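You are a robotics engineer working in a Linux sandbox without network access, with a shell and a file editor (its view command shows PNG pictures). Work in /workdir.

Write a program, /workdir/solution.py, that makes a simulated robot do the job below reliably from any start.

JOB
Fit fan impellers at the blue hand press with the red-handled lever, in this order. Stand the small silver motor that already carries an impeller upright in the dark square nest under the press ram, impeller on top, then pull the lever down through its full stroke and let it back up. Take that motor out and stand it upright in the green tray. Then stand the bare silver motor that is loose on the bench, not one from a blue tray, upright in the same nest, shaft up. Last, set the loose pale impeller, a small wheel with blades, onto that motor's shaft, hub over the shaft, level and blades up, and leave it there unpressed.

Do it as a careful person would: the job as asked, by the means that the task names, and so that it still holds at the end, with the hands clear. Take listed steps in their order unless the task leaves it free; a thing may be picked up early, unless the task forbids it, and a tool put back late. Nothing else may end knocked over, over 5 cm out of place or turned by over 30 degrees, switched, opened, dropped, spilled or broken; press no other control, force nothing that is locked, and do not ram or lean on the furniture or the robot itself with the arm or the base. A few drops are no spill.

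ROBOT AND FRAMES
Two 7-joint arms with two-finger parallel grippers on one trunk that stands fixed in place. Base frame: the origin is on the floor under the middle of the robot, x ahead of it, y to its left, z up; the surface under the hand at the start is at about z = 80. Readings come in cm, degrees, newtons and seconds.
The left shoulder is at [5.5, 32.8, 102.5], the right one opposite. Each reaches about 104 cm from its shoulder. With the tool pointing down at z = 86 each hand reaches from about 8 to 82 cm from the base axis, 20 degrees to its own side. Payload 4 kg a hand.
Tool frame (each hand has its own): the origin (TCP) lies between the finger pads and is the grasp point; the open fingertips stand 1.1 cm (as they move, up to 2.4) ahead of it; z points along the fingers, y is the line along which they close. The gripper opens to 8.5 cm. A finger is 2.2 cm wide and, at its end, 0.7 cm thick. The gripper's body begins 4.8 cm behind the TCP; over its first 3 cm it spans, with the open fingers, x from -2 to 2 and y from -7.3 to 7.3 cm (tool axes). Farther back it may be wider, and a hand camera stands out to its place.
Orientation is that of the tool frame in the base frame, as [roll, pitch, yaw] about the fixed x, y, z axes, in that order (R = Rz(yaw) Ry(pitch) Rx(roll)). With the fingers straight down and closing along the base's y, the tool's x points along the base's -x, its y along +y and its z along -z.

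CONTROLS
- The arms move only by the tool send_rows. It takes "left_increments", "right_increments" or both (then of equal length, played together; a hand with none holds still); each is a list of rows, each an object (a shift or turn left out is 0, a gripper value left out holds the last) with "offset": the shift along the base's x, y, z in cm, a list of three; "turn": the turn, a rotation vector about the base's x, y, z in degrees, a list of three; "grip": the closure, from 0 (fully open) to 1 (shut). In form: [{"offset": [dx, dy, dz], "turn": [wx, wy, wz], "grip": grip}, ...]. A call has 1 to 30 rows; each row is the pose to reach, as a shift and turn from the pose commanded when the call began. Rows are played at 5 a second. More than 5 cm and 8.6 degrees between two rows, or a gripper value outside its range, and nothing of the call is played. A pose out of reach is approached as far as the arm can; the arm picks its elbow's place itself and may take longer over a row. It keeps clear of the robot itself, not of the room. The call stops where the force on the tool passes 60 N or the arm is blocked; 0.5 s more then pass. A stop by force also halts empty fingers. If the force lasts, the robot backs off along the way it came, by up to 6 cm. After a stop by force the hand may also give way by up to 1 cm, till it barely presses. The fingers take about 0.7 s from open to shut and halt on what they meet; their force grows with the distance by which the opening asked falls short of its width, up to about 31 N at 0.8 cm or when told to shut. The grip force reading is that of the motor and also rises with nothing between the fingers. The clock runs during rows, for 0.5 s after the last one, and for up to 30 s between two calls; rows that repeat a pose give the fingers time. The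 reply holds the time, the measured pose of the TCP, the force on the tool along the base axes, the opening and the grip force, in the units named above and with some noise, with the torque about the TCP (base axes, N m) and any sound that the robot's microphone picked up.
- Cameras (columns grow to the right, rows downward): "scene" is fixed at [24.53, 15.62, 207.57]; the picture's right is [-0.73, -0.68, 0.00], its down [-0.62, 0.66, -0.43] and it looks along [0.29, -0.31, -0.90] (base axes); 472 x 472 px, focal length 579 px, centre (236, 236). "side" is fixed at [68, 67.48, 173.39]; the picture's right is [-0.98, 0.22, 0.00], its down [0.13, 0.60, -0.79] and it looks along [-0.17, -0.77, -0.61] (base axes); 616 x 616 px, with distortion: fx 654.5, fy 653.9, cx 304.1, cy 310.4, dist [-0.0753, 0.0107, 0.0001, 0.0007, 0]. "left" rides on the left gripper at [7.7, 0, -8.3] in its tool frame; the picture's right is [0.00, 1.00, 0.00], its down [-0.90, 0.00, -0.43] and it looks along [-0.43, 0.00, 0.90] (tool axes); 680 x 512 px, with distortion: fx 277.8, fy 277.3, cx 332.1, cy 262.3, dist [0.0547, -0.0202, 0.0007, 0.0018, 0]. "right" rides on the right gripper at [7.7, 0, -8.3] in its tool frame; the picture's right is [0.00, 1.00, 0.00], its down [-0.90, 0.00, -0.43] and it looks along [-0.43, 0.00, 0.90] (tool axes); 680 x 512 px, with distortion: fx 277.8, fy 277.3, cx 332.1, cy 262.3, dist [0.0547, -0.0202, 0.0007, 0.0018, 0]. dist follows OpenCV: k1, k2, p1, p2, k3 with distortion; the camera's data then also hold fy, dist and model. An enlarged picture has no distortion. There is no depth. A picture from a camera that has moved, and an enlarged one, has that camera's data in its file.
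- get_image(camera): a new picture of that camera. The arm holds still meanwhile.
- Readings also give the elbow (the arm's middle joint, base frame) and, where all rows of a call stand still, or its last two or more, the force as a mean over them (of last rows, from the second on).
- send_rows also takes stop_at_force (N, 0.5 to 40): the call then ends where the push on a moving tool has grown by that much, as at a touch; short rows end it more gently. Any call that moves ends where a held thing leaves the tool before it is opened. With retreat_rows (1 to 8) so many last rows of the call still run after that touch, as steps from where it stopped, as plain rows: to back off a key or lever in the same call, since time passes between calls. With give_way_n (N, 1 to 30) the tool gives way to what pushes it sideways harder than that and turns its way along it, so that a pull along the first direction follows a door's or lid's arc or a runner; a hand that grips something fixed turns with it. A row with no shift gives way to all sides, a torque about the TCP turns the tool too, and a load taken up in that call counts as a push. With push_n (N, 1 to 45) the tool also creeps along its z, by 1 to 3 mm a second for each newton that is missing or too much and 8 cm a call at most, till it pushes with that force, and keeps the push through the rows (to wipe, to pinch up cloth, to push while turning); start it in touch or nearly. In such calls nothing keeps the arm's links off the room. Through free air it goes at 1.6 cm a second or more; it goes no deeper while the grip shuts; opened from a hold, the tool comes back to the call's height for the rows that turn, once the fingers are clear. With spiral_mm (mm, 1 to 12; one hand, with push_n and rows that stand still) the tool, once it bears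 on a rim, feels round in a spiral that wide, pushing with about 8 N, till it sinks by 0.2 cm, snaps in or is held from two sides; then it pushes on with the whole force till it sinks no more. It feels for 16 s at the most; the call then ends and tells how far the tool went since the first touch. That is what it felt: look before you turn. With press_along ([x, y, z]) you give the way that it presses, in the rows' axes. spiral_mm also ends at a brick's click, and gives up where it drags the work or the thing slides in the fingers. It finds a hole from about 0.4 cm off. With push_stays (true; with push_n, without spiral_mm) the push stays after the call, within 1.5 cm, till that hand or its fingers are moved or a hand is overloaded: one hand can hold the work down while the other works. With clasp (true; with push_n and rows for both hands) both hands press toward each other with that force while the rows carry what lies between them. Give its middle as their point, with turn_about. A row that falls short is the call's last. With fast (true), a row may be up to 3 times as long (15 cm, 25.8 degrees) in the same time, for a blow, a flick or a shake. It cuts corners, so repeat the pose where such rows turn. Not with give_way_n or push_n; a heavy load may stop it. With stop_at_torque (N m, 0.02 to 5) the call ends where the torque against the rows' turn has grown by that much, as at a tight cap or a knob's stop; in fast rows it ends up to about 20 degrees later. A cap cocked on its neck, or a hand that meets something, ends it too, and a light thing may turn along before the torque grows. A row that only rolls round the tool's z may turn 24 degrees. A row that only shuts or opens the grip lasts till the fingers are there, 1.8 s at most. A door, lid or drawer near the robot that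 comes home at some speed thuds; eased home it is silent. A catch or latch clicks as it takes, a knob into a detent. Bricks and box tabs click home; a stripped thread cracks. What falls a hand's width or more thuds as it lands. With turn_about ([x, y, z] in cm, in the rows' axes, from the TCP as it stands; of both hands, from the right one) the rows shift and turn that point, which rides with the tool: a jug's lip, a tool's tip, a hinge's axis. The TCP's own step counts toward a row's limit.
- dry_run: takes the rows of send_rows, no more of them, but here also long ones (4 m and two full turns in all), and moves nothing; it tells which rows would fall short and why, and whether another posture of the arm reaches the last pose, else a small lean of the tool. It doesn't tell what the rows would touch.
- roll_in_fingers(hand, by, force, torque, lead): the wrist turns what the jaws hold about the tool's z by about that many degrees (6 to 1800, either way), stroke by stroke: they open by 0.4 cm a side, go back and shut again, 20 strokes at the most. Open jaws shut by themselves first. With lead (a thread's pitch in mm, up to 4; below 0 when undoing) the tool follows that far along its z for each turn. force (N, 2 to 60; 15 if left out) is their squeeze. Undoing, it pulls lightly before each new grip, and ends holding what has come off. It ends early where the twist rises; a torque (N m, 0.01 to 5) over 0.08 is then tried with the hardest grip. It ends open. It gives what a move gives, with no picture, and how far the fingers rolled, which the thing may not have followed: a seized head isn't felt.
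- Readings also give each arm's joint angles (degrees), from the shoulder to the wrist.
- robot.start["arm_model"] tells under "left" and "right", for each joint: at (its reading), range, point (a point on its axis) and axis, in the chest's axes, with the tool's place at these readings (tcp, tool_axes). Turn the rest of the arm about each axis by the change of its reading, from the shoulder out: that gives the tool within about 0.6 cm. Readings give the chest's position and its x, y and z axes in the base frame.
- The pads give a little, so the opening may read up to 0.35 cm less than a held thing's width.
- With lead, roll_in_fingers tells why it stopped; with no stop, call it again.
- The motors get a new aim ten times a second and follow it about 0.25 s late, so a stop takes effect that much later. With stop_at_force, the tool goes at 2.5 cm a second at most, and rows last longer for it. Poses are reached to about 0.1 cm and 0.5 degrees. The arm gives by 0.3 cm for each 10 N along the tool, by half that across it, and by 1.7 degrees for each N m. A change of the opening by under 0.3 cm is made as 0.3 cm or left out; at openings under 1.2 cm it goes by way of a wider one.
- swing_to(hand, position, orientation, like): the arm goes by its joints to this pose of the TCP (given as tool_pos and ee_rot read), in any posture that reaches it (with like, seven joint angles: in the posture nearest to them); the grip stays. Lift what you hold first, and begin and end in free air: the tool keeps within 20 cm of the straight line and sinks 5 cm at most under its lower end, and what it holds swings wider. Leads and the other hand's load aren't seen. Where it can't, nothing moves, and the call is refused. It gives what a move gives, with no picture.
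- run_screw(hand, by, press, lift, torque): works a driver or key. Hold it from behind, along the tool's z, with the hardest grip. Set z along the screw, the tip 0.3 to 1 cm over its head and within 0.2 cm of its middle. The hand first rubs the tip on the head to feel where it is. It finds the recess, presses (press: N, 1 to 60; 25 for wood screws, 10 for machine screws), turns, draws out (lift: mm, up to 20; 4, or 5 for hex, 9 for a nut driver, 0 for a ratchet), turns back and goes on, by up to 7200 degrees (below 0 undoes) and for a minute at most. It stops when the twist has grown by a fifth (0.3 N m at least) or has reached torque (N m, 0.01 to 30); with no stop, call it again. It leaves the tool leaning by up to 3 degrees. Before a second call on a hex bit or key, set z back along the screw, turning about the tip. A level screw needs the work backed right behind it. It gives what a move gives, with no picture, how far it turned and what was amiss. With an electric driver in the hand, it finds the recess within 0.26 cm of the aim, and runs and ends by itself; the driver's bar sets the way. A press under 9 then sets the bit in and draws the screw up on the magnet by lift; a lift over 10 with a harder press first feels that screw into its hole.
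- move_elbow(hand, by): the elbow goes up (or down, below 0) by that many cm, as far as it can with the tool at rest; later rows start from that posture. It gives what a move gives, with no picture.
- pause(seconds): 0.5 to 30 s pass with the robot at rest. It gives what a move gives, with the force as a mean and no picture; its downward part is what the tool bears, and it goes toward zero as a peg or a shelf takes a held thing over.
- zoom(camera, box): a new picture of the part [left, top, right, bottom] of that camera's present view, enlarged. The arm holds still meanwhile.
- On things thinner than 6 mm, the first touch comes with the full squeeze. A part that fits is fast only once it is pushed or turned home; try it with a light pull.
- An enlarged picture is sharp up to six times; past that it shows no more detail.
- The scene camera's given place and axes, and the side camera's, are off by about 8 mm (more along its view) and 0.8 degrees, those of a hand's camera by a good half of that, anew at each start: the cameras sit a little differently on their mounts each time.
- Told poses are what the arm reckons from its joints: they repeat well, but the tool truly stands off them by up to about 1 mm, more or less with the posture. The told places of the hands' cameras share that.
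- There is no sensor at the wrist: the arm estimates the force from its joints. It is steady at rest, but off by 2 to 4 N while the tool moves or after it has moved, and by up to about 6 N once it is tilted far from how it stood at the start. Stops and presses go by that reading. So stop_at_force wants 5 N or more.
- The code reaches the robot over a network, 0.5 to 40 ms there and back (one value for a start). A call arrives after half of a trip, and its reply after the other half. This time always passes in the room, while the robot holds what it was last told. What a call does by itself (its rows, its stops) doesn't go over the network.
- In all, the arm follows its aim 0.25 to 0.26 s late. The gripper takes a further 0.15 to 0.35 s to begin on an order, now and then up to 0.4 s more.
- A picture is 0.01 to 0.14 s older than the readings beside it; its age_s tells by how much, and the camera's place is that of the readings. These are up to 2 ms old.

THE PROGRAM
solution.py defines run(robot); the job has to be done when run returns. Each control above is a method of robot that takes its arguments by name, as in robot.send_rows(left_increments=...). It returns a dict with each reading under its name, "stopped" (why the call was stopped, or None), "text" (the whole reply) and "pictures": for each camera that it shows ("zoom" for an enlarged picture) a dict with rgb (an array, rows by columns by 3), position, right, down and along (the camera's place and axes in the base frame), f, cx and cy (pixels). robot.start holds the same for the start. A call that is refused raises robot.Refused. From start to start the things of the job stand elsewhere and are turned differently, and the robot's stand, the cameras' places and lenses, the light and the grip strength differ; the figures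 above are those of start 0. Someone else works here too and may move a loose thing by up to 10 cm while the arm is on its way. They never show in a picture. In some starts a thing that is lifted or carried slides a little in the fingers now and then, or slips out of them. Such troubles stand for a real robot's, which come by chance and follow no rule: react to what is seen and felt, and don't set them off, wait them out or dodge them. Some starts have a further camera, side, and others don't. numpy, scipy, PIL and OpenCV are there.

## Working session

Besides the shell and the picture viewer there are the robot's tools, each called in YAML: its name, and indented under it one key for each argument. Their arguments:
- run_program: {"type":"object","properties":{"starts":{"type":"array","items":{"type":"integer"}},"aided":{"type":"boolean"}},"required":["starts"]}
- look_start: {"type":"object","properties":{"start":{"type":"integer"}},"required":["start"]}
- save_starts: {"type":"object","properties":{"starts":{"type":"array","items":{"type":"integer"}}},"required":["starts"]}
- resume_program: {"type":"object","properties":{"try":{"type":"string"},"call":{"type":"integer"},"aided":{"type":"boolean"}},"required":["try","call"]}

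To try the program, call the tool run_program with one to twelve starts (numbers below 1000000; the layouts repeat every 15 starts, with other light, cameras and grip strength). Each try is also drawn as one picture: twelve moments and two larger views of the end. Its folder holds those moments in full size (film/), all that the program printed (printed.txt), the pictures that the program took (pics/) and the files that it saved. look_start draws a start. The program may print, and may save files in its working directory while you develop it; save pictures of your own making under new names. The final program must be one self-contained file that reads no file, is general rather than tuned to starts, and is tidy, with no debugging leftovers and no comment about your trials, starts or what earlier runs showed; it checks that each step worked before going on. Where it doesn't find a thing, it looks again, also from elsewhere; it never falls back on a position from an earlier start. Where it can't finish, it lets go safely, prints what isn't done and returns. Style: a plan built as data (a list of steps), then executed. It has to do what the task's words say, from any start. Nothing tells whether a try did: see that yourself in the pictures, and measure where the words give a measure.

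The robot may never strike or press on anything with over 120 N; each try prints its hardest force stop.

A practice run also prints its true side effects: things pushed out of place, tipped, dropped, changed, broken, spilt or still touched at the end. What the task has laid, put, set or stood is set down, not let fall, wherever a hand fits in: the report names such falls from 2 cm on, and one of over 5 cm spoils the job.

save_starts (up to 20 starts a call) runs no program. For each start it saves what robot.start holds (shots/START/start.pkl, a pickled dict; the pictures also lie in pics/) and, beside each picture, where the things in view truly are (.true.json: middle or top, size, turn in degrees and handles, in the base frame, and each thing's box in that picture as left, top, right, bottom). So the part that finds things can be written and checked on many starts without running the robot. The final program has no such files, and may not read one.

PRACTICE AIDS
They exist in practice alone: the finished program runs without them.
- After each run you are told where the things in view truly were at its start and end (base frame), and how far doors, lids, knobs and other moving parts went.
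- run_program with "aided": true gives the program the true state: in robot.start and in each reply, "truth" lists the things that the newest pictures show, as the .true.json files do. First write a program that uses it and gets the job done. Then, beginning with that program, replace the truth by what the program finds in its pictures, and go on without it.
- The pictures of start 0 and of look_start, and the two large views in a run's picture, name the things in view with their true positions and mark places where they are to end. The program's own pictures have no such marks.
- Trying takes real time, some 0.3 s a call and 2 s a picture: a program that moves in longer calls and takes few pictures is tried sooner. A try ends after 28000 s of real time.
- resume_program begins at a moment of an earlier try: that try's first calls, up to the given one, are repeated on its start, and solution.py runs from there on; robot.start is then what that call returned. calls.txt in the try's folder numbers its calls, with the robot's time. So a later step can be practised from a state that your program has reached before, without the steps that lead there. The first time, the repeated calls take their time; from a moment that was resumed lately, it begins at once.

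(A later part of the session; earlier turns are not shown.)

```bash
cd /workdir && cat src/p3c_scene.py src/p4_plan.py
```

```text
# -------------------------------------------------------------------------------------- the scene

BENCH_LEVEL = 80.0  # about; it is measured at the press
POOR_FIT = 0.68  # as a part of a good one


@dataclass
class Load:
    """The part in the hand, with its pose in the tool's frame."""
    kind: Kind
    grip: Grip
    pose: Pose


def best_place(scores, height):
    cell = np.unravel_index(scores.argmax(), MAP_SHAPE)
    return MAP_POINTS[cell] + height * UP, cell


class Scene:
    """What is known of the bench, and the looks of the hand's camera that keep it up to date."""

    def __init__(self, robot, arm):
        self.robot, self.arm = robot, arm
        self.lens = robot.start["pictures"][arm.side]
        self.mounting = self.press = self.tray = self.former_tray = self.bench = self.clutter = None
        self.loose = [FITTED, WHEEL, BARE]  # the parts that are not in the hand
        self.parts = {}  # poses of those whose place is known
        self.load = None

    @property
    def level(self):
        return BENCH_LEVEL if self.press is None else self.press.at[2] - NEST_HEIGHT

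    # Pictures

    def calibrate(self):
        """Find how the camera truly sits on the hand, from where it shows the finger pads."""
        self.arm.settle()
        width, height = np.shape(self.lens["rgb"])[1::-1]
        box = [0.19 * width, 0.53 * height, 0.81 * width, height]
        data = self.robot.zoom(camera=self.arm.side, box=box)["pictures"]["zoom"]
        told = Pose(np.array(data["position"]),
                    Rotation.from_matrix(np.column_stack([data["right"], data["down"], data["along"]])).as_matrix())
        pictures, pads, random = [Picture(data, told)], pad_model(self.arm.opening), np.random.default_rng(0)
        best = self.arm.pose, 0.0
        for attempt in range(600):
            middle, spread = (best[0].at, 0.3) if attempt % 2 else (self.arm.position, 0.6)
            guess = Pose(middle + spread * random.normal(size=3), self.arm.axes)
            best = max(best, fit(pads, guess, pictures, [0.6] * 6, 0.5), key=share_of)
            if attempt > 60 and share_of(best) > 0.68:
                self.mounting = fit(pads, best[0], pictures, [0.6] * 6, 0.1)[0].relative(told)
                return

    def picture(self, around=None, radius=4.0):
        """A new picture, or an enlarged one round a point; None if that point is out of view."""
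        self.arm.settle()
        camera, hand = self.arm.pose.carry(self.mounting), [(gripper_model(self.arm.opening), self.arm.pose)]
        if around is None:
            return Picture(self.robot.get_image(camera=self.arm.side)["pictures"][self.arm.side], camera, hand)
        view = Picture(self.lens, camera)
        pixels = view.project(around + ring(radius, 0, 12) @ camera.axes.T)
        if not view.inside(view.project(around)):
            return None
        box = np.clip([pixels.min(0), pixels.max(0)], 0, view.size).ravel().tolist()
        return Picture(self.robot.zoom(camera=self.arm.side, box=box)["pictures"]["zoom"], camera, hand)

    def things(self, without=None):
        """The known things as models and poses, to tell what they hide."""
        known = [(PRESS_MODEL, self.press), (TRAY_MODEL, self.tray)]
        held = [(self.load.kind, self.arm.pose.carry(self.load.pose))] if self.load else []
        known += [(looks(kind).bulk, pose) for kind, pose in [*self.parts.items(), *held] if kind != without]
        return [(model, pose) for model, pose in known if pose is not None and model is not without]

    def in_view(self, picture, points, without):
        """The pixels of those points that a picture shows."""
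        return picture.project(points[picture.shows(points, picture.hand + self.things(without))])

    # The press, the tray and the rest of the bench

    def find_press(self, pictures):
        scores, yaws = match(pictures, "blue", self.level + NEST_HEIGHT + PLATE[4], PRESS_PATTERN, spaced(-40, 40, 8))
        at, cell = best_place(scores, self.level + NEST_HEIGHT)
        if scores[cell] > 0.6:
            pose = standing(at, yaws[cell])
            for reach, rise in ((1.2, 0), (0.5, 0.7 * (len(pictures) > 1))):
                pose, share = fit(PRESS_MODEL, pose, pictures, [1, 1, rise, 0, 0, 4], reach, self.things(PRESS_MODEL))
            log("press", scores[cell], share, pose.at, pose.yaw)
            if share > 0.25:
                self.press = pose

    def find_tray(self, pictures):
        scores, yaws = match(pictures, "tray", self.level + 2.5, TRAY_PATTERN, spaced(0, 175, 5))
        at, cell = best_place(scores, self.level)
        pose, share = self.fit_tray(standing(at, yaws[cell]), pictures)
        log("tray", scores[cell], share, pose.at, pose.yaw)
        self.former_tray = self.tray or self.former_tray
        self.tray = pose if scores[cell] > 0.5 and share > 0.3 else None

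    def fit_tray(self, guess, pictures):
        return fit(TRAY_MODEL, guess, pictures, [0.7, 0.7, 0, 0, 0, 3], 0.8, self.things(TRAY_MODEL))

    def check_tray(self, picture):
        """Search for the tray anew if the picture shows a good part of its place, but not its edges there."""
        x, y = TRAY_HALF - TRAY_WALL
        rim = np.vstack([grid(spaced(-x, x, 1), [-y, y], [TRAY_HEIGHT]), grid([-x, x], spaced(-y, y, 1), [TRAY_HEIGHT])])
        if self.tray is not None and len(self.in_view(picture, self.tray.place(rim), TRAY_MODEL)) > len(rim) / 5:
            pose, share = self.fit_tray(self.tray, [picture])
            log("tray check", share, np.linalg.norm(pose.at - self.tray.at), len(self.in_view(picture, self.tray.place(rim), TRAY_MODEL)))
            if share < 0.24 or np.linalg.norm(pose.at - self.tray.at) > 1.3:
                log("tray gone")
                self.find_tray([picture])

    def map_bench(self, pictures):
        """Map the bench's top, a bluer green than the floor, and whatever unknown stands on it."""
        views = [each.chart(np.dstack([each.colours["green"], each.colours["green"] * each.colours["blueness"],
                                       np.ones_like(each.past_hand)])
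                            * (each.past_hand * each.uncovered(self.things()))[..., None], self.level)
                 for each in pictures]
        green, blueness, seen = np.moveaxis(sum(views), -1, 0)
        blueness = blueness / np.maximum(green, 0.1)
        mat = (green > 0.5) & (blueness > np.median(blueness[green > 0.5]) - 0.04)
        outline = np.vstack([MAP_POINTS[ndimage.binary_opening(mat, disc(1.5))], self.press.place(rectangle(*PLATE))])
        self.bench = draw(np.zeros(MAP_SHAPE, np.uint8), outline, 1) > 0
        self.clutter = ndimage.binary_opening(self.bench & (seen > 0.8) & (green < 0.4), disc(1.0))

    def ground(self, kind, points):
        """The height of what a part would rest on at these places."""
        x, y, _ = np.moveaxis(self.press.local(points), -1, 0)
        heights = np.full(x.shape, self.level)
        if self.tray is not None:
            heights[np.all(np.abs(self.tray.local(points)[..., :2]) < TRAY_HALF, -1)] += TRAY_FLOOR
        heights[(x > PLATE[0]) & (x < PLATE[1]) & (np.abs(y) < PLATE[3])] = self.press.at[2] + PLATE[4]
        heights[np.maximum(np.abs(x), np.abs(y)) < NEST_HALF] = self.press.at[2] + NEST_RIM * (kind.fallen or kind is WHEEL)
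        if kind is WHEEL and BARE in self.parts:
            tip = self.parts[BARE].place([0, 0, SHAFT_TIP])
            heights[np.linalg.norm((points - tip)[..., :2], axis=-1) < 1.0] = tip[2]
        return heights

    # The parts

    def form(self, kind):
        """What a loose part was last seen as: itself, or fallen over."""
        return next(each for each in self.loose if each.upright is kind.upright)

    def fit_part(self, kind, starts, picture, freedom):
        """An upright part's pose, fitted from the best of these starts, and how well (1 is good); None if poorly."""
        look, others = looks(kind), self.things(kind)
        pose, share = max((fit(look.model, start, [picture], freedom, 0.6, others) for start in starts), key=share_of)
        if share < POOR_FIT * look.good:
            log("no fit", kind.name, starts[0].at)
            return None, 0.0
        pose, share = fit(look.model, pose, [picture], freedom, 0.15, others)
        pose = pose.carry(standing(-look.seat.at))
        log(kind.name, round(share, 2), pose.at, pose.yaw, pose.lean)
        return pose, share / look.good

    def measure(self, kind, guess, freedom=(0.6, 0.6, 0.6, 3, 3, 10)):
        """Fit an upright part in an enlarged picture of where it is thought to be."""
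        picture = self.picture(guess.place(looks(kind).height * UP))
        return self.fit_part(kind, looks(kind).starts(guess), picture, freedom) if picture else (None, 0.0)

    def measure_held(self):
        """Fit the part in the fingers, where it may have slid and tipped between the pads."""
        kind, last, freedom = self.load.kind, self.arm.pose.carry(self.load.pose), [0.5, 0.5, 0.5, 6, 6, 10]
        look, ahead = looks(kind), standing(self.arm.position, self.arm.yaw)
        picture = self.picture(last.place(look.height * UP), 4.5)
        best = self.fit_part(kind, look.starts(last), picture, freedom)
        if share_of(best) < 1:
            pivot = ahead.place([self.load.grip.back, 0, 0])
            tips = [turn(lean * ahead.axes[:, 1]) for lean in spaced(-40, 60, 10)]
            starts = [start for tip in tips for start in look.starts(Pose(pivot + tip @ (last.at - pivot), tip @ last.axes))]
            shifts = grid(spaced(-2.4, 2.4, 0.15), [-0.2, 0, 0.2], spaced(-2.4, 0.3, 0.3)) @ ahead.axes.T
            starts = overlays(look.model, starts, shifts, picture, self.things(kind), 6)
            best = max(best, self.fit_part(kind, starts, picture, freedom), key=share_of)
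        return best

    def fit_fallen(self, kind, middle, rises, picture):
        """The best pose of a part that lies about there, any way round, with its axis at one of these rises."""
        part, look, others = kind.upright, looks(kind), self.things()
        turns = [turn(yaw * UP) @ Fallen(part, rise).rest.axes for rise in rises for yaw in spaced(0, 350, 10)]
        starts = overlays(look.model, [Pose(middle - axes @ part.middle, axes) for axes in turns],
                          grid(spaced(-3, 3, 0.2), spaced(-3, 3, 0.2), [0]), picture, others, 8 + len(rises))
        poses = [fit(look.model, start.carry(standing([0, 0, 0], spin)), [picture], [0.6, 0.6, 0.6, 8, 8, 10], 0.6, others)[0]
                 for start in starts for spin in look.spins]
        return max([(pose, cover(look.model, pose, picture, others)[0]) for pose in poses], key=share_of)

    def measure_fallen(self, kind, guess):
        """The form, pose and rating of a fallen part; next to another thing, it may lean at any angle."""
        part, look = kind.upright, looks(kind)
        middle = guess.place(look.height * UP)
        picture = self.picture(middle, 7.0)
        if picture is None:
            return kind, None, 0.0
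        propped = any(np.linalg.norm(pose.place(model.points) - middle, axis=1).min() < 6 for model, pose in self.things())
        pose, share = self.fit_fallen(kind, middle, [kind.rise], picture)
        if propped and (share < look.good or abs(90 - pose.lean - kind.rise) > 10):
            rises = spaced(-90 if part is WHEEL else -30, 75, 15)
            pose, share = max((pose, share), self.fit_fallen(kind, middle, rises, picture), key=share_of)
        rise, (x, y, _) = 90 - pose.lean, pose.axes[:, 2]
        log("fallen", part.name, round(share, 2), pose.place(part.middle), np.degrees(np.arctan2(y, x)), rise)
        if rise > 80:
            return part, pose, (share / look.good) ** 2
        usual = [each for each in (*part.repose, kind.rise) if abs(each - rise) < (6 if propped else 10)]
        form = Fallen(part, usual[0] if usual else round(rise))
        pose = standing(pose.place(part.middle) - looks(form).height * UP, np.degrees(np.arctan2(y, x)))
        return form, pose, (share / look.good) ** 2 if usual or propped else 0.0

    def above_ground(self, kind, pose):
        face = looks(kind).height * UP
        return (pose.place(face) - face)[2] - self.ground(kind, pose.at[None])[0]

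    def plausible(self, kind, pose):
        """Whether a part can rest at that height; a fallen one may lie across an edge."""
        above = self.above_ground(kind, pose)
        return pose.at[2] > self.level - 1.5 and above < 4 if kind.fallen else abs(above) < 1.5

    def grounded(self, kind, pose):
        """The pose moved along the line of sight onto what the part rests on, if it is near enough for that."""
        face, above = looks(kind).height * UP, self.above_ground(kind, pose)
        if abs(above) > (0.4 if kind.fallen else 0.8) or pose.lean > 5:
            return pose
        sight = pose.place(face) - self.arm.pose.place(self.mounting.at)
        return standing(pose.place(face) - face - above * sight / sight[2], pose.yaw)

    def candidates(self, kind, picture):
        """Where a picture may show a part: on the bench, on the press or on the bare motor; best first."""
        look, ground, found = looks(kind), self.ground(kind, MAP_POINTS), []
        known = [(looks(each).bulk, pose) for each, pose in self.parts.items() if (each, kind) != (BARE, WHEEL)]
        for level in self.level + np.array([0.1, NEST_HEIGHT - 0.2, NEST_HEIGHT + SHAFT_TIP]):
            here = (np.abs(ground - level) < 0.8) & (True if self.bench is None else self.bench)
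            if here.any():
                scores = match([picture], "pale", level + look.height, look.pattern, others=known)[0] * here
                peaks = (scores > 0.62) & (scores == cv2.dilate(scores, disc(3)))
                found += zip(scores[peaks], MAP_POINTS[peaks] + level * UP)
        for score, at in sorted(found, key=lambda each: -each[0])[:3]:
            log("candidate", kind.name, score, at)
            yield kind, standing(at)

    def search(self, kind, picture):
        """Measure a part where it was; failing that, look for it all over a picture, upright or fallen."""
        last = [(kind, self.parts.pop(kind))] if kind in self.parts else []
        forms = [kind.upright] + [Fallen(kind.upright, rise) for rise in kind.upright.repose if self.bench is not None]
        best = POOR_FIT, kind, None
        for form, guess in chain(last, *(self.candidates(form, picture) for form in forms)):
            form, pose, rating = self.measure_fallen(form, guess) if form.fallen else (form, *self.measure(form, guess))
            if rating > best[0] and self.plausible(form, pose):
                best = rating, form, self.grounded(form, pose)
                if rating > 1:
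                    break
        _, form, pose = best
        if pose is not None:
            self.loose[self.loose.index(kind)], self.parts[form] = form, pose
            log("   snapped", form.name, pose.at)

    def look(self, closely=None):
        """Take a picture: measure one part, forget what has left its place and search for what is missing."""
        picture = self.picture()
        if self.press is None:
            self.find_press([picture])
        if self.press is not None:
            for kind, pose in list(self.parts.items()):
                pixels = self.in_view(picture, pose.place(ring(looks(kind).radius, looks(kind).height, 16)), kind)
                if kind != closely and len(pixels) >= 12 and picture.sample(picture.colours["green"], pixels[None]).mean() > 0.6:
                    log("gone", kind.name)
                    del self.parts[kind]
            for kind in sorted(self.loose, key=lambda each: each != closely):
                if kind == closely or kind not in self.parts:
                    self.search(kind, picture)
        return picture


# ------------------------------------------------------------------------------- finding the way

MARGINS = (1.5, 1.0, 0.6, 0.25)
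TALL = 45.0  # the height that is assumed for the press with its lever, and for unknown things
MOVED_AT_MOST = 10.0  # how far someone else may have shifted a thing


def hand_cloud(tilt, opening, held=None, grip=None, sag=0.0):
    """Points on the hand, the wrist and what is held, from the TCP: ahead, to the left, up."""
    tip, inner, knuckle = pad_tip(opening), opening / 2, 4.6 + 0.32 * opening
    points = [grid([-1.1, 1.1], [inner, inner + 0.75], spaced(tip - 3.75, tip, 1.0))]
    sides = [-1, 1] if tilt < STEEP else [-1]
    for z in spaced(tip - 3.2, -7.8, 1.0):
        outer = np.interp(-z, [3.2 - tip, 4.8], [inner + 1.4, knuckle])
        across = spaced(0 if z < -4.8 else inner, outer, 1.2)
        points.append(grid(np.multiply(sides, 1.95 if z < -3 else 1.35), across, [z]))
    for z in np.r_[spaced(-7.8, -20, 1.3), -23, -26]:
        body = ring(3.8 if z > -12.5 else 4.7, z, 16)
        points.append(body if tilt < STEEP or z < -18 else body[body[:, 0] < 0.01])
    points.append(grid([-5.4], [0, 1.3, 2.6], spaced(-12.2, -8.5, 1.3)))
    points += [grid([6.4, 9.8], [0, 1.5], [-11.4, -8.2]), grid([7.6], [0, 4.5], [-15, -12.6])]
    points = np.vstack(points)
    points = np.unique(np.vstack([points, points * [1, -1, 1]]).round(3), axis=0) @ tool_axes(0, tilt).T
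    wrist = np.vstack([ring(4, -6.5, 6), ring(7.5, -2, 20), ring(7.5, 15, 20)]) - WRIST_TO_TCP * pointing(0, tilt)
    points = np.vstack([points, wrist])
    if held:
        body = np.vstack(held.solids) @ turn((grip.turn or 0) * UP) + [grip.back, 0, -grip.up]
        points = np.vstack([points, body, body - sag * UP])
    return points


class Room:
    """Maps of how high things stand on the bench and how low they hang over it."""

    def __init__(self, scene, without=None):
        self.level = scene.level
        self.floor = np.full(MAP_SHAPE, -np.inf, np.float32)
        self.ceiling = np.full(MAP_SHAPE, np.inf, np.float32)
        self.grown = {}
        solids = [scene.press.place(rectangle(*box)) for box in PRESS_STANDING]
        solids += [scene.press.place(rectangle(-NEST_OUTER, NEST_OUTER, -NEST_OUTER, NEST_OUTER, NEST_RIM))]
        if scene.tray is not None:
            solids += [scene.tray.place(wall) for wall in tray_walls(TRAY_HEIGHT)]
        elif scene.former_tray is not None:
            x, y = TRAY_HALF + MOVED_AT_MOST
            solids += [scene.former_tray.place(rectangle(-x, x, -y, y, TRAY_HEIGHT))]
        for kind, pose in scene.parts.items():
            if kind != without:
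                solids += [pose.place(solid) for solid in kind.solids]
        for solid in sorted(solids, key=lambda points: points[:, 2].max()):
            draw(self.floor, solid, solid[:, 2].max())
        for box in reversed(PRESS_HANGING):
            solid = scene.press.place(rectangle(*box))
            draw(self.ceiling, solid, solid[0, 2])
        self.floor[scene.clutter] = self.level + TALL

    def free(self, points):
        """Whether all the points keep well away from everything."""
        cells = tuple(np.clip((points[:, :2] - MAP_CORNER) / CELL, 0, np.subtract(MAP_SHAPE, 1)).astype(int).T)
        tops = np.where(np.isfinite(self.ceiling), self.level + TALL, np.maximum(self.floor, self.level))
        return np.all(points[:, 2] > cv2.dilate(tops.astype(np.float32), disc(2.0))[cells] + 1.5)

    def limits(self, poses, cloud, margin):
        """Lowest and highest TCP height at each pose that keeps this far beside everything."""
        if margin not in self.grown:
            self.grown[margin] = cv2.dilate(self.floor, disc(margin)), cv2.erode(self.ceiling, disc(margin))
        floor, ceiling = self.grown[margin]
        yaw = np.radians(poses[..., 3:]).astype(np.float32)
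        ahead, left, up = cloud.T.astype(np.float32)
        cells = ((poses[..., :2] - MAP_CORNER) / CELL + 0.5).astype(np.float32)
        row = cells[..., :1] + (np.cos(yaw) * ahead - np.sin(yaw) * left) / CELL
        column = cells[..., 1:] + (np.sin(yaw) * ahead + np.cos(yaw) * left) / CELL
        cell = (np.clip(row, 0, MAP_SHAPE[0] - 1).astype(np.int32) * MAP_SHAPE[1]
                + np.clip(column, 0, MAP_SHAPE[1] - 1).astype(np.int32))
        return (floor.ravel()[cell] - up).max(-1), (ceiling.ravel()[cell] - up).min(-1)

    def clearance(self, poses, cloud, rise):
        """The widest margin with which the hand can stand at each pose and rise from it; 0 if none."""
        best = np.zeros(len(poses))
        for margin in reversed(MARGINS):
            low, high = self.limits(poses, cloud, margin)
            best[(low + min(margin, 0.35) <= poses[:, 2]) & (poses[:, 2] + rise + 0.5 <= high)] = margin
        return best * (poses[:, 2] + cloud[:, 2].min() > self.level + 0.1)


def route(arm, room, start, goal, cloud, tilt, lowest):
    """A curve of poses (x, y, z, yaw) from over the start to over the goal, short and low.

    Carrying low keeps a slip from becoming a fall. Curves with two free control points are
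    compared; each gets the least height that clears what is under the hand.
    """
    def curves(controls, count):
        t = np.linspace(0, 1, count)[:, None]
        return (start + t * (goal - start) + 3 * t * (1 - t) ** 2 * controls[:, :1]
                + 3 * t ** 2 * (1 - t) * controls[:, 1:])

    def lifted(paths, margin):
        low, high = room.limits(paths, cloud, margin)
        low = ndimage.maximum_filter1d(np.maximum(low + 1.0, lowest), 2, axis=1)
        low[:, [0, -1]] = np.maximum(low[:, [0, -1]], [start[2], goal[2]])
        steps = np.linalg.norm(np.diff(paths, axis=1) * [1, 1, 0, 0.2], axis=-1)
        along = np.cumsum(np.pad(steps, ((0, 0), (1, 0))), axis=1)
        paths[..., 2] = (low[:, None] - np.abs(along[:, None] - along[..., None])).max(-1)
        slack = arm.slack(paths[..., :3], paths[..., 3], tilt)
        cost = np.sum(steps * (1 + 0.7 * (paths[:, 1:, 2] - lowest) + np.maximum(2 - slack[:, 1:], 0)), axis=1)
        allowed = np.minimum(slack[:, [0, -1]].min(axis=1, keepdims=True) - 0.5, 0)
        blocked = (paths[..., 2] > np.minimum(high - 0.5, max(lowest + 20, start[2], goal[2]))) | (slack < allowed)
        return np.where(blocked.any(axis=1), np.inf, cost)

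    random = np.random.default_rng(0)
    for margin in MARGINS:
        controls = random.normal(size=(300, 2, 4)) * [20, 20, 0, 40] * np.linspace(0, 1, 300)[:, None, None]
        costs = lifted(curves(controls, 24), margin)
        nearby = controls[costs.argmin()] + random.normal(size=(100, 2, 4)) * [3, 3, 0, 8]
        controls, costs = np.vstack([controls, nearby]), np.r_[costs, lifted(curves(nearby, 24), margin)]
        paths = curves(controls[np.argsort(costs)[:12]], 100)
        costs = lifted(paths, margin)
        if np.isfinite(costs.min()):
            return paths[costs.argmin()]
    return None
```

```bash
cd /workdir && sed -n 1,310p src/p5_job.py
```

```text
# ------------------------------------------------------------------------------------- the places

HOVER = 6.8  # how far over a grip the hand waits and looks


class Place:
    """Where a part is to stand: the spots (x, y, z, approach) on offer, and whether a part sits there."""
    standoff, height = 0.0, 0.8  # how far before and above the spot the carrying ends
    tolerance = 0.25  # how far beside the spot a part may be let go
    grips = slice(None)  # which of a part's grips suit the place
    final = True  # whether a part is to stay there

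    def renew(self, scene, spot):
        """The spot after a last look from close by; None if another has to be chosen."""
        return spot

    def viewpoint(self, scene, tool):
        """Where the hand goes from the pose in which it let go, to look at the result."""
        return tool + [0, 0, HOVER, 0]


class Nest(Place):
    grips = slice(1)

    def spots(self, scene):
        return grid(*scene.press.at[:, None], scene.press.yaw + spaced(-35, 35, 5))

    def holds(self, scene, pose):
        offset = pose.at - scene.press.at
        return np.hypot(*offset[:2]) < 0.45 and abs(offset[2]) < 0.3 and pose.lean < 5

    def viewpoint(self, scene, tool=None):
        return BY_THE_BODY.tool(np.r_[scene.press.at + HOVER * UP, scene.press.yaw])


class Tray(Place):
    def spots(self, scene):
        reach = TRAY_HALF - TRAY_WALL - 3.2
        feet = scene.tray.place(grid(spaced(-reach[0], reach[0], 1.4), spaced(-reach[1], reach[1], 1.6), [TRAY_FLOOR]))
        return np.vstack([grid(*foot[:, None], spaced(-130, 40, 7.5)) for foot in feet])

    def holds(self, scene, pose):
        if scene.tray is None:
            return False
        inside = scene.tray.local(pose.at)
        return np.all(np.abs(inside[:2]) < TRAY_HALF - TRAY_WALL - 1.2) and inside[2] < 1.0 and pose.lean < 6

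    def renew(self, scene, spot):
        before = scene.tray
        scene.check_tray(scene.picture())
        if scene.tray is None:
            raise Trouble("the tray is not where it was")
        return spot if scene.tray is before else None


class Shaft(Place):
    standoff, height, tolerance, grips = 8.0, -3.5, 0.035, slice(1)

    def spots(self, scene):
        return grid(*scene.parts[BARE].place([0, 0, SHAFT_TIP])[:, None], scene.press.yaw + spaced(-8, 8, 4))

    def holds(self, scene, pose):
        if BARE not in scene.parts:
            return False
        offset = pose.at - scene.parts[BARE].place([0, 0, SHAFT_TIP])
        return np.hypot(*offset[:2]) < 0.3 and abs(offset[2]) < 0.4 and pose.lean < 6

    def renew(self, scene, spot):
        """Only check that the motor stands where the steeper look from above has found it."""
        seen, _ = scene.measure(BARE, scene.parts[BARE], [0.6, 0.6, 0.05, 0, 0, 0])
        if seen is None or np.linalg.norm(seen.at - scene.parts[BARE].at) > 0.4:
            del scene.parts[BARE]
            raise Trouble("the bare motor is not where it was")
        return spot

    def viewpoint(self, scene, tool):
        return tool + np.r_[2 * UP - 7 * heading(tool[3]), 0]


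class OpenBench(Place):
    """Free bench near a point, from where a part can be taken with level fingers."""
    final = False

    def __init__(self, near):
        self.near = near

    def feet(self, scene, span):
        feet = grid(*(self.near[:2, None] + spaced(-span, span, 3)), [scene.level])
        inland = ndimage.distance_transform_edt(scene.bench) * CELL
        feet = feet[np.array([inland[cell_of(foot)] > 6 for foot in feet]) & (scene.ground(BARE, feet) == scene.level)]
        around = np.vstack([ring(radius, 0, 24) for radius in (2, 4, 6)])
        return feet[Room(scene).limits(np.column_stack([feet, np.zeros(len(feet))]), around, 1.0)[0] < scene.level]

    def spots(self, scene):
        return np.vstack([np.empty((0, 4))] + [grid(*foot[:, None], spaced(-180, 120, 20)) for foot in self.feet(scene, 21)])


class Clearing(OpenBench):
    """Free bench where the hand can turn a fallen part up: across the arm's reach, so the wrist stays bent."""

    def __init__(self, near, kind, turn_up):
        super().__init__(near)
        self.kind, self.grips = kind, slice(1) if turn_up else slice(1, None)
        self.form = kind if turn_up else Fallen(kind.upright, kind.upright.repose[0])

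    def spots(self, scene):
        feet, room = self.feet(scene, 60), Room(scene, without=self.kind)
        first, last = self.form.grips[0], self.form.raised[1]
        outward = np.degrees(np.arctan2(*(feet - scene.arm.shoulder).T[1::-1]))
        spots = np.vstack([np.column_stack([feet, outward + side]) for side in (-95, -75, -55, 55, 75, 95)])
        for tilt in spaced(first.tilt, last.tilt, 15):
            spots = spots[scene.arm.slack(spots[:, :3] + 5 * UP, spots[:, 3], tilt) > 3]
        for grip in (first, last):
            spots = spots[room.clearance(grip.tool(spots), hand_cloud(grip.tilt, grip.opening), HOVER) >= 1]
        return spots


# ---------------------------------------------------------------------------------------- the job

MOST_LEAN = 27  # from which a motor that is let go still rocks back onto its foot
TRAVEL_HEIGHT, LEVER_TILT, LOOKOUT_TILT = 10.0, 87, 36
HOME = np.array([47.0, -7.0, 102.0, -45.0])  # free air in front of the machines, where the wrist changes its bend
LOOKOUTS = np.array([[[42, 26, 108, -5], [42, 2, 108, 0], [42, -22, 108, -15]],
                     [[36, -12, 108, -20], [36, 12, 108, -5], [36, 36, 108, 0]]], float)


class Job:
    def __init__(self, robot):
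        self.robot = robot
        self.arm = Arm(robot, "left")
        self.scene = Scene(robot, self.arm)
        self.nest_gauged = False  # whether the nest's height was measured on the motor in it
        self.dropped = None  # a part that has left the fingers, and is to be set down anew wherever it landed

    # Moving about

    @property
    def here(self):
        return np.r_[self.arm.position, self.arm.yaw]

    def follow(self, path, tilts, step):
        """Go along planned poses at an even pace, with a short rest at either end."""
        lengths = np.linalg.norm(np.diff(path, axis=0) * [1, 1, 1, 0.45], axis=1)
        along = np.r_[0, np.cumsum(lengths)]
        table = np.column_stack([path, np.linspace(*tilts, len(path))])
        marks = np.r_[0, spaced(0, along[-1], step), along[-1]]
        rows = np.column_stack([np.interp(marks, along, column) for column in table.T])
        self.arm.follow([(row[:3], tool_axes(*row[3:])) for row in rows], 1.05 * step)

    def gliding_way(self, start, goal, tilts, opening):
        cloud = np.vstack([hand_cloud(tilt, opening) for tilt in set(tilts)])
        lowest = max(self.scene.level + TRAVEL_HEIGHT, min(start[2], goal[2]))
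        return route(self.arm, Room(self.scene), start, goal, cloud, tilts[1], lowest)

    def glide(self, goal, tilt):
        """Take the empty hand to a pose (x, y, z, yaw), over the low things and round the tall ones, if it can."""
        tilts = (self.arm.tilt, tilt)
        if np.any(np.abs(self.here - goal) > [0.4, 0.4, 0.4, 1.5]) or abs(tilts[0] - tilt) > 1.5:
            path = self.gliding_way(self.here, goal, tilts, self.arm.opening)
            if path is None:
                return False
            self.follow(np.vstack([self.here, path, goal]), tilts, 3.5)
        self.arm.raise_elbow()
        return True

    def cross(self, goal, tilt):
        """Glide to a pose; if there is no way, draw back, and if need be change the tilt at home."""
        if not self.glide(goal, tilt):
            log("draw back")
            self.arm.feel_along(-3 * self.arm.axes[:, 2], 8)
            detour = [(HOME, max(self.arm.tilt, 0)), (HOME, max(tilt, 0)), (goal, tilt)]
            if not self.glide(goal, tilt) and not all(self.glide(*leg) for leg in detour):
                raise Trouble("no free way for the hand")

    def swing(self, goal, tilt):
        """Go by the joints into the posture for a pose; with the arm held high if the direct way is not free."""
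        first, last = self.arm.reading("joint angles"), self.arm.posture(goal, tilt)
        high = [np.r_[angles[0], 0, angles[2], 90, angles[4:]] for angles in (first, last)]
        room, hand = Room(self.scene), hand_cloud(0, self.arm.opening) @ tool_axes(0, 0)
        for postures in ([first, last], [first, *high, last]):
            way = np.vstack([np.linspace(*ends, 40) for ends in zip(postures, postures[1:])])
            if room.free(np.vstack([Pose(*self.arm.forward(angles)).place(hand) for angles in way])):
                for angles in postures[1:]:
                    self.arm.swing(angles)
                return
        raise Trouble("no free way to swing the arm")

    def travel(self, goal, tilt, opening):
        """Go to a pose, by way of home if the wrist has to bend the other way or a joint is wound up."""
        if opening < self.arm.opening - 0.3:
            self.arm.set_opening(opening)
        _, _, upper_twist, _, lower_twist, bend, _ = self.arm.reading("joint angles")
        wound = abs(upper_twist) > 110 or abs(lower_twist) > 135
        if wound or (bend > 0) != (tilt < STEEP) or (bend > 0) != (self.arm.tilt < STEEP):
            with suppress(FellShort):
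                if (bend > 0) != (self.arm.tilt < STEEP) and not wound:
                    raised = np.maximum(self.here, [-np.inf, -np.inf, self.scene.level + TRAVEL_HEIGHT, -np.inf])
                    self.cross(raised, 0 if bend > 0 else 70)
                self.cross(HOME, 0 if self.arm.tilt < STEEP else 70)
            self.swing(HOME, max(tilt, 0))
        self.cross(goal, tilt)
        if opening > self.arm.opening + 0.3:
            self.arm.set_opening(opening)

    # Looking

    def get_ready(self):
        """Turn the right arm aside, bring the left one into its working posture and look over the bench."""
        other = Arm(self.robot, "right")
        angles = other.reading("joint angles")
        wanted = -70 * np.sign(other.model_axes[0, 2])
        first = np.clip(angles[0] + wanted, *(other.limits[0] + [6, -6])) - angles[0]
        angles[0] += first
        angles[2] += (wanted - first) * np.sign(other.model_axes[0, 2] * other.model_axes[2, 2])
        other.swing(angles)
        self.arm.swing(self.arm.posture(LOOKOUTS[0, 0], LOOKOUT_TILT))
        self.survey()

    def survey(self):
        """Look over the bench from high up; from further places as long as something is missing."""
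        scene, pictures = self.scene, []
        if scene.clutter is not None:
            self.travel(LOOKOUTS[0, 0], LOOKOUT_TILT, FULL_OPENING)
            self.swing(LOOKOUTS[0, 0], LOOKOUT_TILT)
        for lookouts in LOOKOUTS:
            for lookout in lookouts:
                self.follow(np.array([self.here, lookout]), (LOOKOUT_TILT, LOOKOUT_TILT), 4.0)
                if scene.mounting is None:
                    scene.calibrate()
                if scene.mounting is not None:
                    pictures.append(scene.look())
            if scene.press is not None:
                if scene.clutter is None:
                    scene.find_press(pictures)
                scene.find_tray(pictures)
                scene.map_bench(pictures)
                if scene.tray is not None and len(scene.parts) == len(scene.loose):
                    return
        if scene.press is None:
            raise Trouble("the press is not to be seen")

    def find(self, kind, place):
        """Make sure that the part and its place are known; tells whether it is itself or has fallen over."""
        def missing():
            if self.scene.form(kind) not in self.scene.parts:
                return kind.name
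            return "green tray" if isinstance(place, Tray) and self.scene.tray is None else None

        if missing():
            self.survey()
        if missing():
            raise Trouble(f"the {missing()} is not to be seen")
        return self.scene.form(kind)

    # Taking and setting down

    def rate(self, room, grip, poses, rise):
        """A cost for each hand pose: low with room round the fingers and the arm far from its limits."""
        slack = np.minimum(*(self.arm.slack(poses[:, :3] + up * UP, poses[:, 3], grip.tilt) for up in (0, rise)))
        clearance = room.clearance(poses, hand_cloud(grip.tilt, grip.opening), rise)
        cost = 15 / np.maximum(clearance, 0.01) + 2.5 * np.maximum(5 - slack, 0)
        return np.where((clearance > 0) & (slack > 0), cost, np.inf)

    def carrying_way(self, room, kind, grip, start, spot, place):
        goal = grip.tool(spot) - place.standoff * np.r_[heading(spot[3]), 0] + [0, 0, place.height, 0]
        gap = grip.slide + 0.2
        cloud = hand_cloud(grip.tilt, grip.width, kind, grip, sag=gap - 1)
        return route(self.arm, room, start, goal, cloud, grip.tilt, self.scene.level + grip.up + gap)

    def pair(self, kind, grip, starts, costs, place):
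        """Of the hand poses to start from and the place's spots, the best two that have a way between them."""
        room, spots = Room(self.scene, without=kind), place.spots(self.scene)
        spots[:, 3] = grip.approach(spots[:, 3])
        costs = (costs[:, None] + np.linalg.norm((starts[:, None] - spots) * [0.3, 0.3, 0, 0.12], axis=-1)
                 + self.rate(room, grip, grip.tool(spots), 1.0 if place.standoff else HOVER))
        for _ in range(5):
            if not np.isfinite(costs).any():
                break
            start, spot = np.unravel_index(costs.argmin(), costs.shape)
            if self.carrying_way(room, kind, grip, starts[start], spots[spot], place) is not None:
                return starts[start], spots[spot]
            costs[np.ix_(np.abs(starts[:, 3] - starts[start, 3]) < 20, np.abs(spots[:, 3] - spots[spot, 3]) < 20)] = np.inf
        return None

    def choose(self, kind, place):
        """The grip, the direction to take the part from, and the spot to set it on."""
        room, part, press = Room(self.scene, without=kind), self.scene.parts[kind], self.scene.press
        under_ram = np.linalg.norm((part.at - press.at)[:2]) < 4
        yaws = press.yaw + spaced(-45, 45, 5) if under_ram else spaced(-180, 120, 5)
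        for grip in kind.grips[place.grips]:
            takes = grip.tool(grid(*part.at[:, None], yaws if grip.turn is None else [grip.approach(part.yaw)]))
            costs = self.rate(room, grip, takes, HOVER)
            found = np.isfinite(costs).any() and self.pair(kind, grip, takes, costs, place)
            if found and any(self.gliding_way(start, found[0] + [0, 0, HOVER, 0], (grip.tilt, grip.tilt), grip.opening)
                             is not None for start in (self.here, HOME)):
                return grip, found[0][3], found[1]
        raise NoWay(f"no free way to take the {kind.name} and set it down")

    def sits(self, kind, place):
        """Whether the part was last seen in its place, and did not just drop there."""
        return kind in self.scene.parts and kind is not self.dropped and place.holds(self.scene, self.scene.parts[kind])

    def approach(self, kind, place):
        """Hover over the part until what is seen there agrees with the plan; None if the plan is void."""
        scene = self.scene
        for count in range(6):
            if self.find(kind, place) != kind or place.final and self.sits(kind, place):
                return None
            grip, yaw, spot = self.choose(kind, place)
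            parts, tray = dict(scene.parts), scene.tray
```

```bash
cd /workdir && sed -n 311,620p src/p5_job.py; cat dev/log.py
```

```text
            self.travel(grip.tool(np.r_[parts[kind].at + HOVER * UP, yaw]), grip.tilt, grip.opening)
            picture = scene.look(closely=kind)
            if not count:
                scene.check_tray(picture)
            if len(scene.parts) < len(parts) or tray is not None and scene.tray is None:
                self.survey()
            elif scene.tray is tray and all(each in parts and np.linalg.norm(pose.at - parts[each].at) < 0.6
                                            for each, pose in scene.parts.items()):
                seen = yaw if grip.turn is None else grip.approach(scene.parts[kind].yaw)
                if abs(seen - yaw) < 10:
                    return grip, seen, spot
        raise Trouble(f"the {kind.name} does not stay put")

    def take(self, kind, grip, yaw):
        """From hovering, sink round the part and close the fingers on it."""
        part = self.scene.parts[kind]
        position, axes = grip.tool(np.r_[part.at, yaw])[:3], tool_axes(yaw, grip.tilt)
        self.arm.follow([(position + (HOVER - 1) * UP, axes)], 1.0)
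        if self.arm.send([(position + height * UP, axes) for height in spaced(HOVER - 1.4, 0, 0.45)], stop_at_force=9):
            raise Trouble("the fingers met something on their way down")
        self.arm.set_opening(0)
        log("TAKEN", kind.name, grip.tilt, grip.up, self.arm.opening)
        self.scene.load, self.dropped = Load(kind, grip, self.arm.pose.relative(part)), None
        self.scene.loose.remove(kind)
        del self.scene.parts[kind]
        if not self.holding():
            raise Trouble(f"the fingers did not close on the {kind.name}")

    def holding(self):
        width = self.scene.load.grip.width if self.scene.load else np.nan
        return max(width - 0.65, width / 2) < self.arm.opening < width + 0.35

    def in_hand(self):
        """The pose of the held part, as the camera shows it."""
        kind, tool = self.scene.load.kind, self.arm.pose
        if not self.holding():
            raise Trouble(f"the {kind.name} has left the fingers")
        if self.scene.load.grip.blind or kind.fallen:
            return tool.carry(self.scene.load.pose)
        pose, _ = self.scene.measure_held()
        if pose is None:
            raise Trouble(f"the {kind.name} is not seen in the fingers")
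        self.scene.load.pose = tool.relative(pose)
        return pose

    def carry(self, place, spot=None):
        """Bring the held part close to a spot of the place, choosing another if need be."""
        kind, grip = self.scene.load.kind, self.scene.load.grip
        for _ in range(3):
            if spot is None:
                spot = (self.pair(kind, grip, self.here[None], np.zeros(1), place) or (None, None))[1]
            path = None if spot is None else self.carrying_way(Room(self.scene), kind, grip, self.here, spot, place)
            if path is not None:
                self.follow(np.vstack([self.here, path]), (grip.tilt, grip.tilt), 1.8)
                spot = place.renew(self.scene, spot)
                if spot is not None:
                    return spot
            spot = None
        raise Trouble(f"no free way to carry the {kind.name}")

    def set_down(self, place, spot):
        """Level the held part, bring its foot over the spot, lower it until it bears and let go."""
        kind, grip, arm = self.scene.load.kind, self.scene.load.grip, self.arm
        held = self.in_hand()
        for _ in range(3):
            if held.lean > MOST_LEAN and place.final:
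                raise Trouble(f"the {kind.name} hangs askew in the fingers")
            levelling = turn(np.degrees(np.cross(held.axes[:, 2], UP)) * (1.5 < held.lean < 6))
            axes, target = levelling @ arm.axes, spot[:3] + levelling @ (arm.position - held.at)
            low = 2.0 if kind.fallen else 0.5 + kind.bulk[0][0] * np.sin(np.radians(held.lean))
            over = max(arm.position[2] - target[2], low + 0.3) * UP
            arm.follow([(np.r_[arm.position[:2], target[2]] + over, axes), (target + over, axes), (target + low * UP, axes)], 1.0)
            held = self.in_hand()
            log("  off", held.at - spot[:3])
            if np.linalg.norm(held.at - spot[:3] - low * UP) < 0.25:
                break
        miss = (held.at - spot[:3]) * [1, 1, 0]
        for left in reversed(range(6)):
            if not arm.lower_to_touch(low + 0.8, -0.8 * miss):
                raise Trouble(f"the {kind.name} met nothing to stand on")
            miss = (arm.pose.carry(self.scene.load.pose).at - spot[:3]) * [1, 1, 0]
            log("  touch", arm.pose.carry(self.scene.load.pose).at - spot[:3], arm.reading("force"))
            if np.linalg.norm(miss) < place.tolerance or not left:
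                break
            arm.shift(low * UP)
        if held.lean > 6:
            arm.set_opening(grip.width + 0.4)
            arm.follow([(grip.tool(np.r_[spot[:3], arm.yaw])[:3] - 0.1 * UP, arm.axes)], 0.15)
        self.let_go()
        self.scene.parts[kind] = standing(spot[:3], spot[3] - (grip.turn or 0))

    def let_go(self):
        log("LETGO")
        self.arm.set_opening(self.scene.load.grip.opening)
        self.scene.loose.append(self.scene.load.kind)
        self.scene.load = None

    def turn_up(self, spot):
        """Turn the hand up with a fallen part in it, keeping that part just off the bench."""
        kind, (raised, grip) = self.scene.load.kind, self.scene.load.kind.raised
        points, start, waypoints = self.scene.load.pose.place(np.vstack(kind.solids)), self.arm.position, []
        goal = grip.tool(spot)[:3]
        for part in spaced(0, 1, 1 / 14):
            axes = tool_axes(spot[3], kind.grips[0].tilt + part * (grip.tilt - kind.grips[0].tilt))
            height = spot[2] + 1.2 - (points @ axes[2]).min()
            waypoints.append((np.r_[(start + part * (goal - start))[:2], height], axes))
        self.arm.follow(waypoints, 3.0)
        self.scene.load = Load(raised, grip, Pose(goal, axes).relative(standing(spot[:3], spot[3])))

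    def put(self, kind, place):
        """Move a part to a place, and look that it sits there."""
        plan = self.approach(kind, place)
        if plan is None:
            return
        grip, yaw, spot = plan
        self.take(kind, grip, yaw)
        spot = self.carry(place, spot)
        if kind.fallen and grip is kind.grips[0]:
            self.turn_up(spot)
            kind, grip = kind.raised
        self.set_down(place, spot)
        try:
            viewpoint = place.viewpoint(self.scene, grip.tool(spot))
            self.arm.follow([(np.r_[self.here[:2], viewpoint[2]], tool_axes(spot[3], grip.tilt))], 0.6)
            self.cross(viewpoint, grip.tilt)
        except Trouble:
            del self.scene.parts[kind]
            raise
        picture = self.scene.look(closely=kind)
        if isinstance(place, Tray):
            self.scene.check_tray(picture)
        if place.final and not self.sits(kind, place):
            raise Trouble(f"the {kind.name} does not sit right")

    def move(self, kind, place):
        """Put a part in its place: first stand it up if it has fallen; go by the open bench if it is hemmed in."""
        for _ in range(8):
            form = self.find(kind, place)
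            if self.sits(kind, place):
                return
            near = self.scene.parts[form].at
            try:
                self.put(form, Clearing(near, form, turn_up=True) if form.fallen else place)
            except NoWay:
                self.put(form, Clearing(near, form, turn_up=False) if form.fallen else OpenBench(near))
        raise Trouble(f"the {kind.name} does not come to stand")

    # The lever

    def lever_pose(self, angle, aim):
        """The hand as a fork round the handle, pointing along aim, with the lever pulled by that angle."""
        elevation = np.radians(LEVER_REST + angle)
        handle = self.scene.press.axes @ [np.cos(elevation), 0, np.sin(elevation)]
        closing = unit(np.cross(aim, handle))
        position = self.scene.press.place(LEVER_PIVOT) + LEVER_GRIP * handle - 0.5 * aim
        return position, np.column_stack([np.cross(closing, aim), closing, aim])

    def lever_angle(self, aim):
        x, _, z = self.scene.press.local(self.arm.position + 0.5 * aim) - LEVER_PIVOT
        return np.degrees(np.arctan2(z, x)) % 360 - LEVER_REST

    def pull_lever(self):
        """Pull the lever to its stop with the fingers loosely round the handle, and guide it back."""
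        def slack(yaw):
            aim = pointing(yaw, LEVER_TILT)
            positions = [self.lever_pose(angle, aim)[0] for angle in (0, 35, 70, 106)]
            return self.arm.slack(np.array(positions + [positions[0] - 21 * aim]), yaw, LEVER_TILT).min()

        yaw = max(self.scene.press.yaw + spaced(-30, -60, 5), key=slack)
        aim = pointing(yaw, LEVER_TILT)
        position, axes = self.lever_pose(0, aim)
        self.travel(np.r_[position - 21 * aim, yaw], LEVER_TILT, 6.5)
        self.arm.follow([(position - 7 * aim, axes)], 2.5)
        if self.arm.send([(position - gap * aim, axes) for gap in spaced(6.5, 0, 0.5)], stop_at_force=10):
            raise Trouble("the fingers met something beside the handle")
        self.arm.set_opening(3.4)

        def sweep(first, last):
            poses = [self.lever_pose(angle, aim) for angle in spaced(first, last, 3 if last < 90 else 0.75)[1:]]
            return self.arm.send(poses, origin=self.lever_pose(first, aim))

        angle, reached, at_stop = 0, 0, False
        for goal in [87, *range(99, 120, 3)]:
            if sweep(angle, goal):
                angle = self.lever_angle(aim)
                break
            gained, angle, reached = self.lever_angle(aim) - reached, goal, self.lever_angle(aim)
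            force = np.linalg.norm(self.arm.reading("force"))
            log("lever", goal, reached, force)
            at_stop = reached > LEVER_STROKE - 1.5 and gained < 1.2 or reached > LEVER_STROKE + 2.5
            if at_stop or force > 48:
                break
        sweep(angle, 80)
        sweep(80, 0)
        self.arm.set_opening(6.5)
        self.arm.follow([(position - 7 * aim, axes), (position - 21 * aim, tool_axes(yaw, LEVER_TILT))], 2.5)
        if reached < LEVER_STROKE - 1.5:
            raise Trouble("the lever did not go through its stroke")

    def wheel_in_nest(self):
        """How much higher than an unpressed one the impeller in the nest seems."""
        self.travel(Nest().viewpoint(self.scene), BY_THE_BODY.tilt, BY_THE_BODY.opening)
        pose, _ = self.scene.measure(FITTED, self.scene.parts[FITTED])
        if pose is None or np.linalg.norm(pose.at - self.scene.press.at) > 1:
            del self.scene.parts[FITTED]
            raise Trouble("the motor is not seen in the nest")
        log("wheel height", self.scene.above_ground(FITTED, pose))
        return self.scene.above_ground(FITTED, pose)

    def press_impeller(self):
        """Work the lever, and look that the impeller went down the shaft."""
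        if not self.nest_gauged:
            self.scene.press.at[2] += self.wheel_in_nest()
            self.nest_gauged = True
        self.pull_lever()
        if self.wheel_in_nest() > (PRESSED.wheel - FITTED.wheel) / 2:
            raise Trouble("the impeller was not pressed on")
        self.scene.parts[PRESSED] = self.scene.parts.pop(FITTED)
        self.scene.loose[self.scene.loose.index(FITTED)] = PRESSED

    # Getting clear

    def stand_clear(self):
        """Lift the empty hand over the low things and draw it back a little, as far as the arm allows."""
        goal = np.r_[self.here[:2], max(self.here[2], self.scene.level + TRAVEL_HEIGHT + 1), self.here[3]]
        goals = goal - np.outer([4, 2, 0], np.r_[heading(goal[3]), 0])
        slack = self.arm.slack(goals[:, :3], goal[3], self.arm.tilt)
        self.cross(goals[np.minimum(slack, 1).argmax()], self.arm.tilt)

    def recover(self):
        """After trouble: stand what is still held on the bench, get clear and look again."""
        if self.holding():
            with suppress(Trouble, self.robot.Refused):
                bench = OpenBench(self.arm.position)
                self.set_down(bench, self.carry(bench))
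        if self.holding():
            with suppress(self.robot.Refused):
                self.arm.lower_to_touch(self.arm.position[2] - self.scene.level - 1.5)
        if self.scene.load is not None:
            self.dropped = self.scene.load.kind.upright
            self.let_go()
        if self.scene.clutter is not None:
            self.stand_clear()
            self.scene.parts = {kind: pose for kind, pose in self.scene.parts.items() if not kind.fallen}
            self.scene.look()


# --------------------------------------------------------------------------------------- the plan

@dataclass(frozen=True)
class Step:
    """One step of the job; one that rests on the last has that one checked again before a new attempt."""
    words: str
    action: Callable
    arguments: tuple = ()
    rests_on_last: bool = False


PLAN = [
    Step("look over the bench", Job.get_ready),
    Step("stand the motor that carries an impeller in the nest", Job.move, (FITTED, Nest())),
    Step("pull the lever through its stroke and let it back up", Job.press_impeller, rests_on_last=True),
    Step("stand that motor in the green tray", Job.move, (PRESSED, Tray())),
    Step("stand the bare motor in the nest", Job.move, (BARE, Nest())),
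    Step("set the loose impeller on its shaft", Job.move, (WHEEL, Shaft()), rests_on_last=True),
    Step("take the hand away", Job.stand_clear),
]
ATTEMPTS = 8


def attempt(robot, job, steps):
    """Carry out the steps; after trouble, get into a safe state. Tells whether all went well."""
    try:
        for step in steps:
            step.action(job, *step.arguments)
        return True
    except (Trouble, robot.Refused) as trouble:
        print(f"Trouble while trying to {step.words}: {trouble}.")
        log("TROUBLE", trouble, job.here, job.arm.tilt, job.arm.opening, [f.name for f in __import__("traceback").extract_tb(trouble.__traceback__)][1:])
    try:
        job.recover()
    except (Trouble, robot.Refused) as trouble:
        print(f"Trouble while getting clear: {trouble}.")
    return False


def run(robot):
    job = Job(robot)
    LOG.job = job
    for number, step in enumerate(PLAN):
        again = PLAN[number - step.rests_on_last:number + 1]
        if not any(attempt(robot, job, again if count else [step]) for count in range(ATTEMPTS)):
            print("Not done: " + "; ".join(each.words for each in PLAN[number:]) + ".")
            return
        log("DONE", step.words)
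    print("The job is done.")


class LOG:
    job = None
    count = 0


def log(*items):
    def show(x):
        if isinstance(x, np.ndarray):
            return "[" + " ".join(f"{v:.2f}" for v in x) + "]"
        return f"{x:.2f}" if isinstance(x, (float, np.floating)) else str(x)
    if LOG.job is not None:
        with open("log.txt", "a") as f:
            f.write(f"{LOG.job.arm.reply['time']:.0f} " + " ".join(map(show, items)) + "\n")


def _dump_pictures(original):
    def picture(self, *a, **k):
        import pickle
        p = original(self, *a, **k)
        if p is not None and LOG.job is not None:
            LOG.count += 1
            flat = lambda q: None if q is None else (q.at, q.axes)
            pickle.dump(dict(n=LOG.count, time=self.arm.reply["time"], camera=flat(p.camera), tool=flat(self.arm.pose), opening=self.arm.opening,
                             press=flat(self.press), tray=flat(self.tray), parts={k.name: flat(v) for k, v in self.parts.items()}, args=a),
                        open("shots.pkl", "ab"))
        return p
    return picture


Scene.picture = _dump_pictures(Scene.picture)


def _dump_trouble(original):
    def recover(self):
        import pickle, sys, traceback
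        sc, flat = self.scene, lambda q: None if q is None else (q.at, q.axes)
        pickle.dump(dict(time=self.arm.reply["time"], reply={k: v for k, v in self.arm.reply.items() if k.startswith("left")},
                         press=flat(sc.press), tray=flat(sc.tray), parts={k.name: flat(v) for k, v in sc.parts.items()},
                         bench=None if sc.bench is None else np.packbits(sc.bench), clutter=None if sc.clutter is None else np.packbits(sc.clutter),
                         model={k: self.robot.start[k] for k in ("arm_model", "chest axes", "chest position")}),
                    open("troubles.pkl", "ab"))
        return original(self)
    return recover


Job.recover = _dump_trouble(Job.recover)
```

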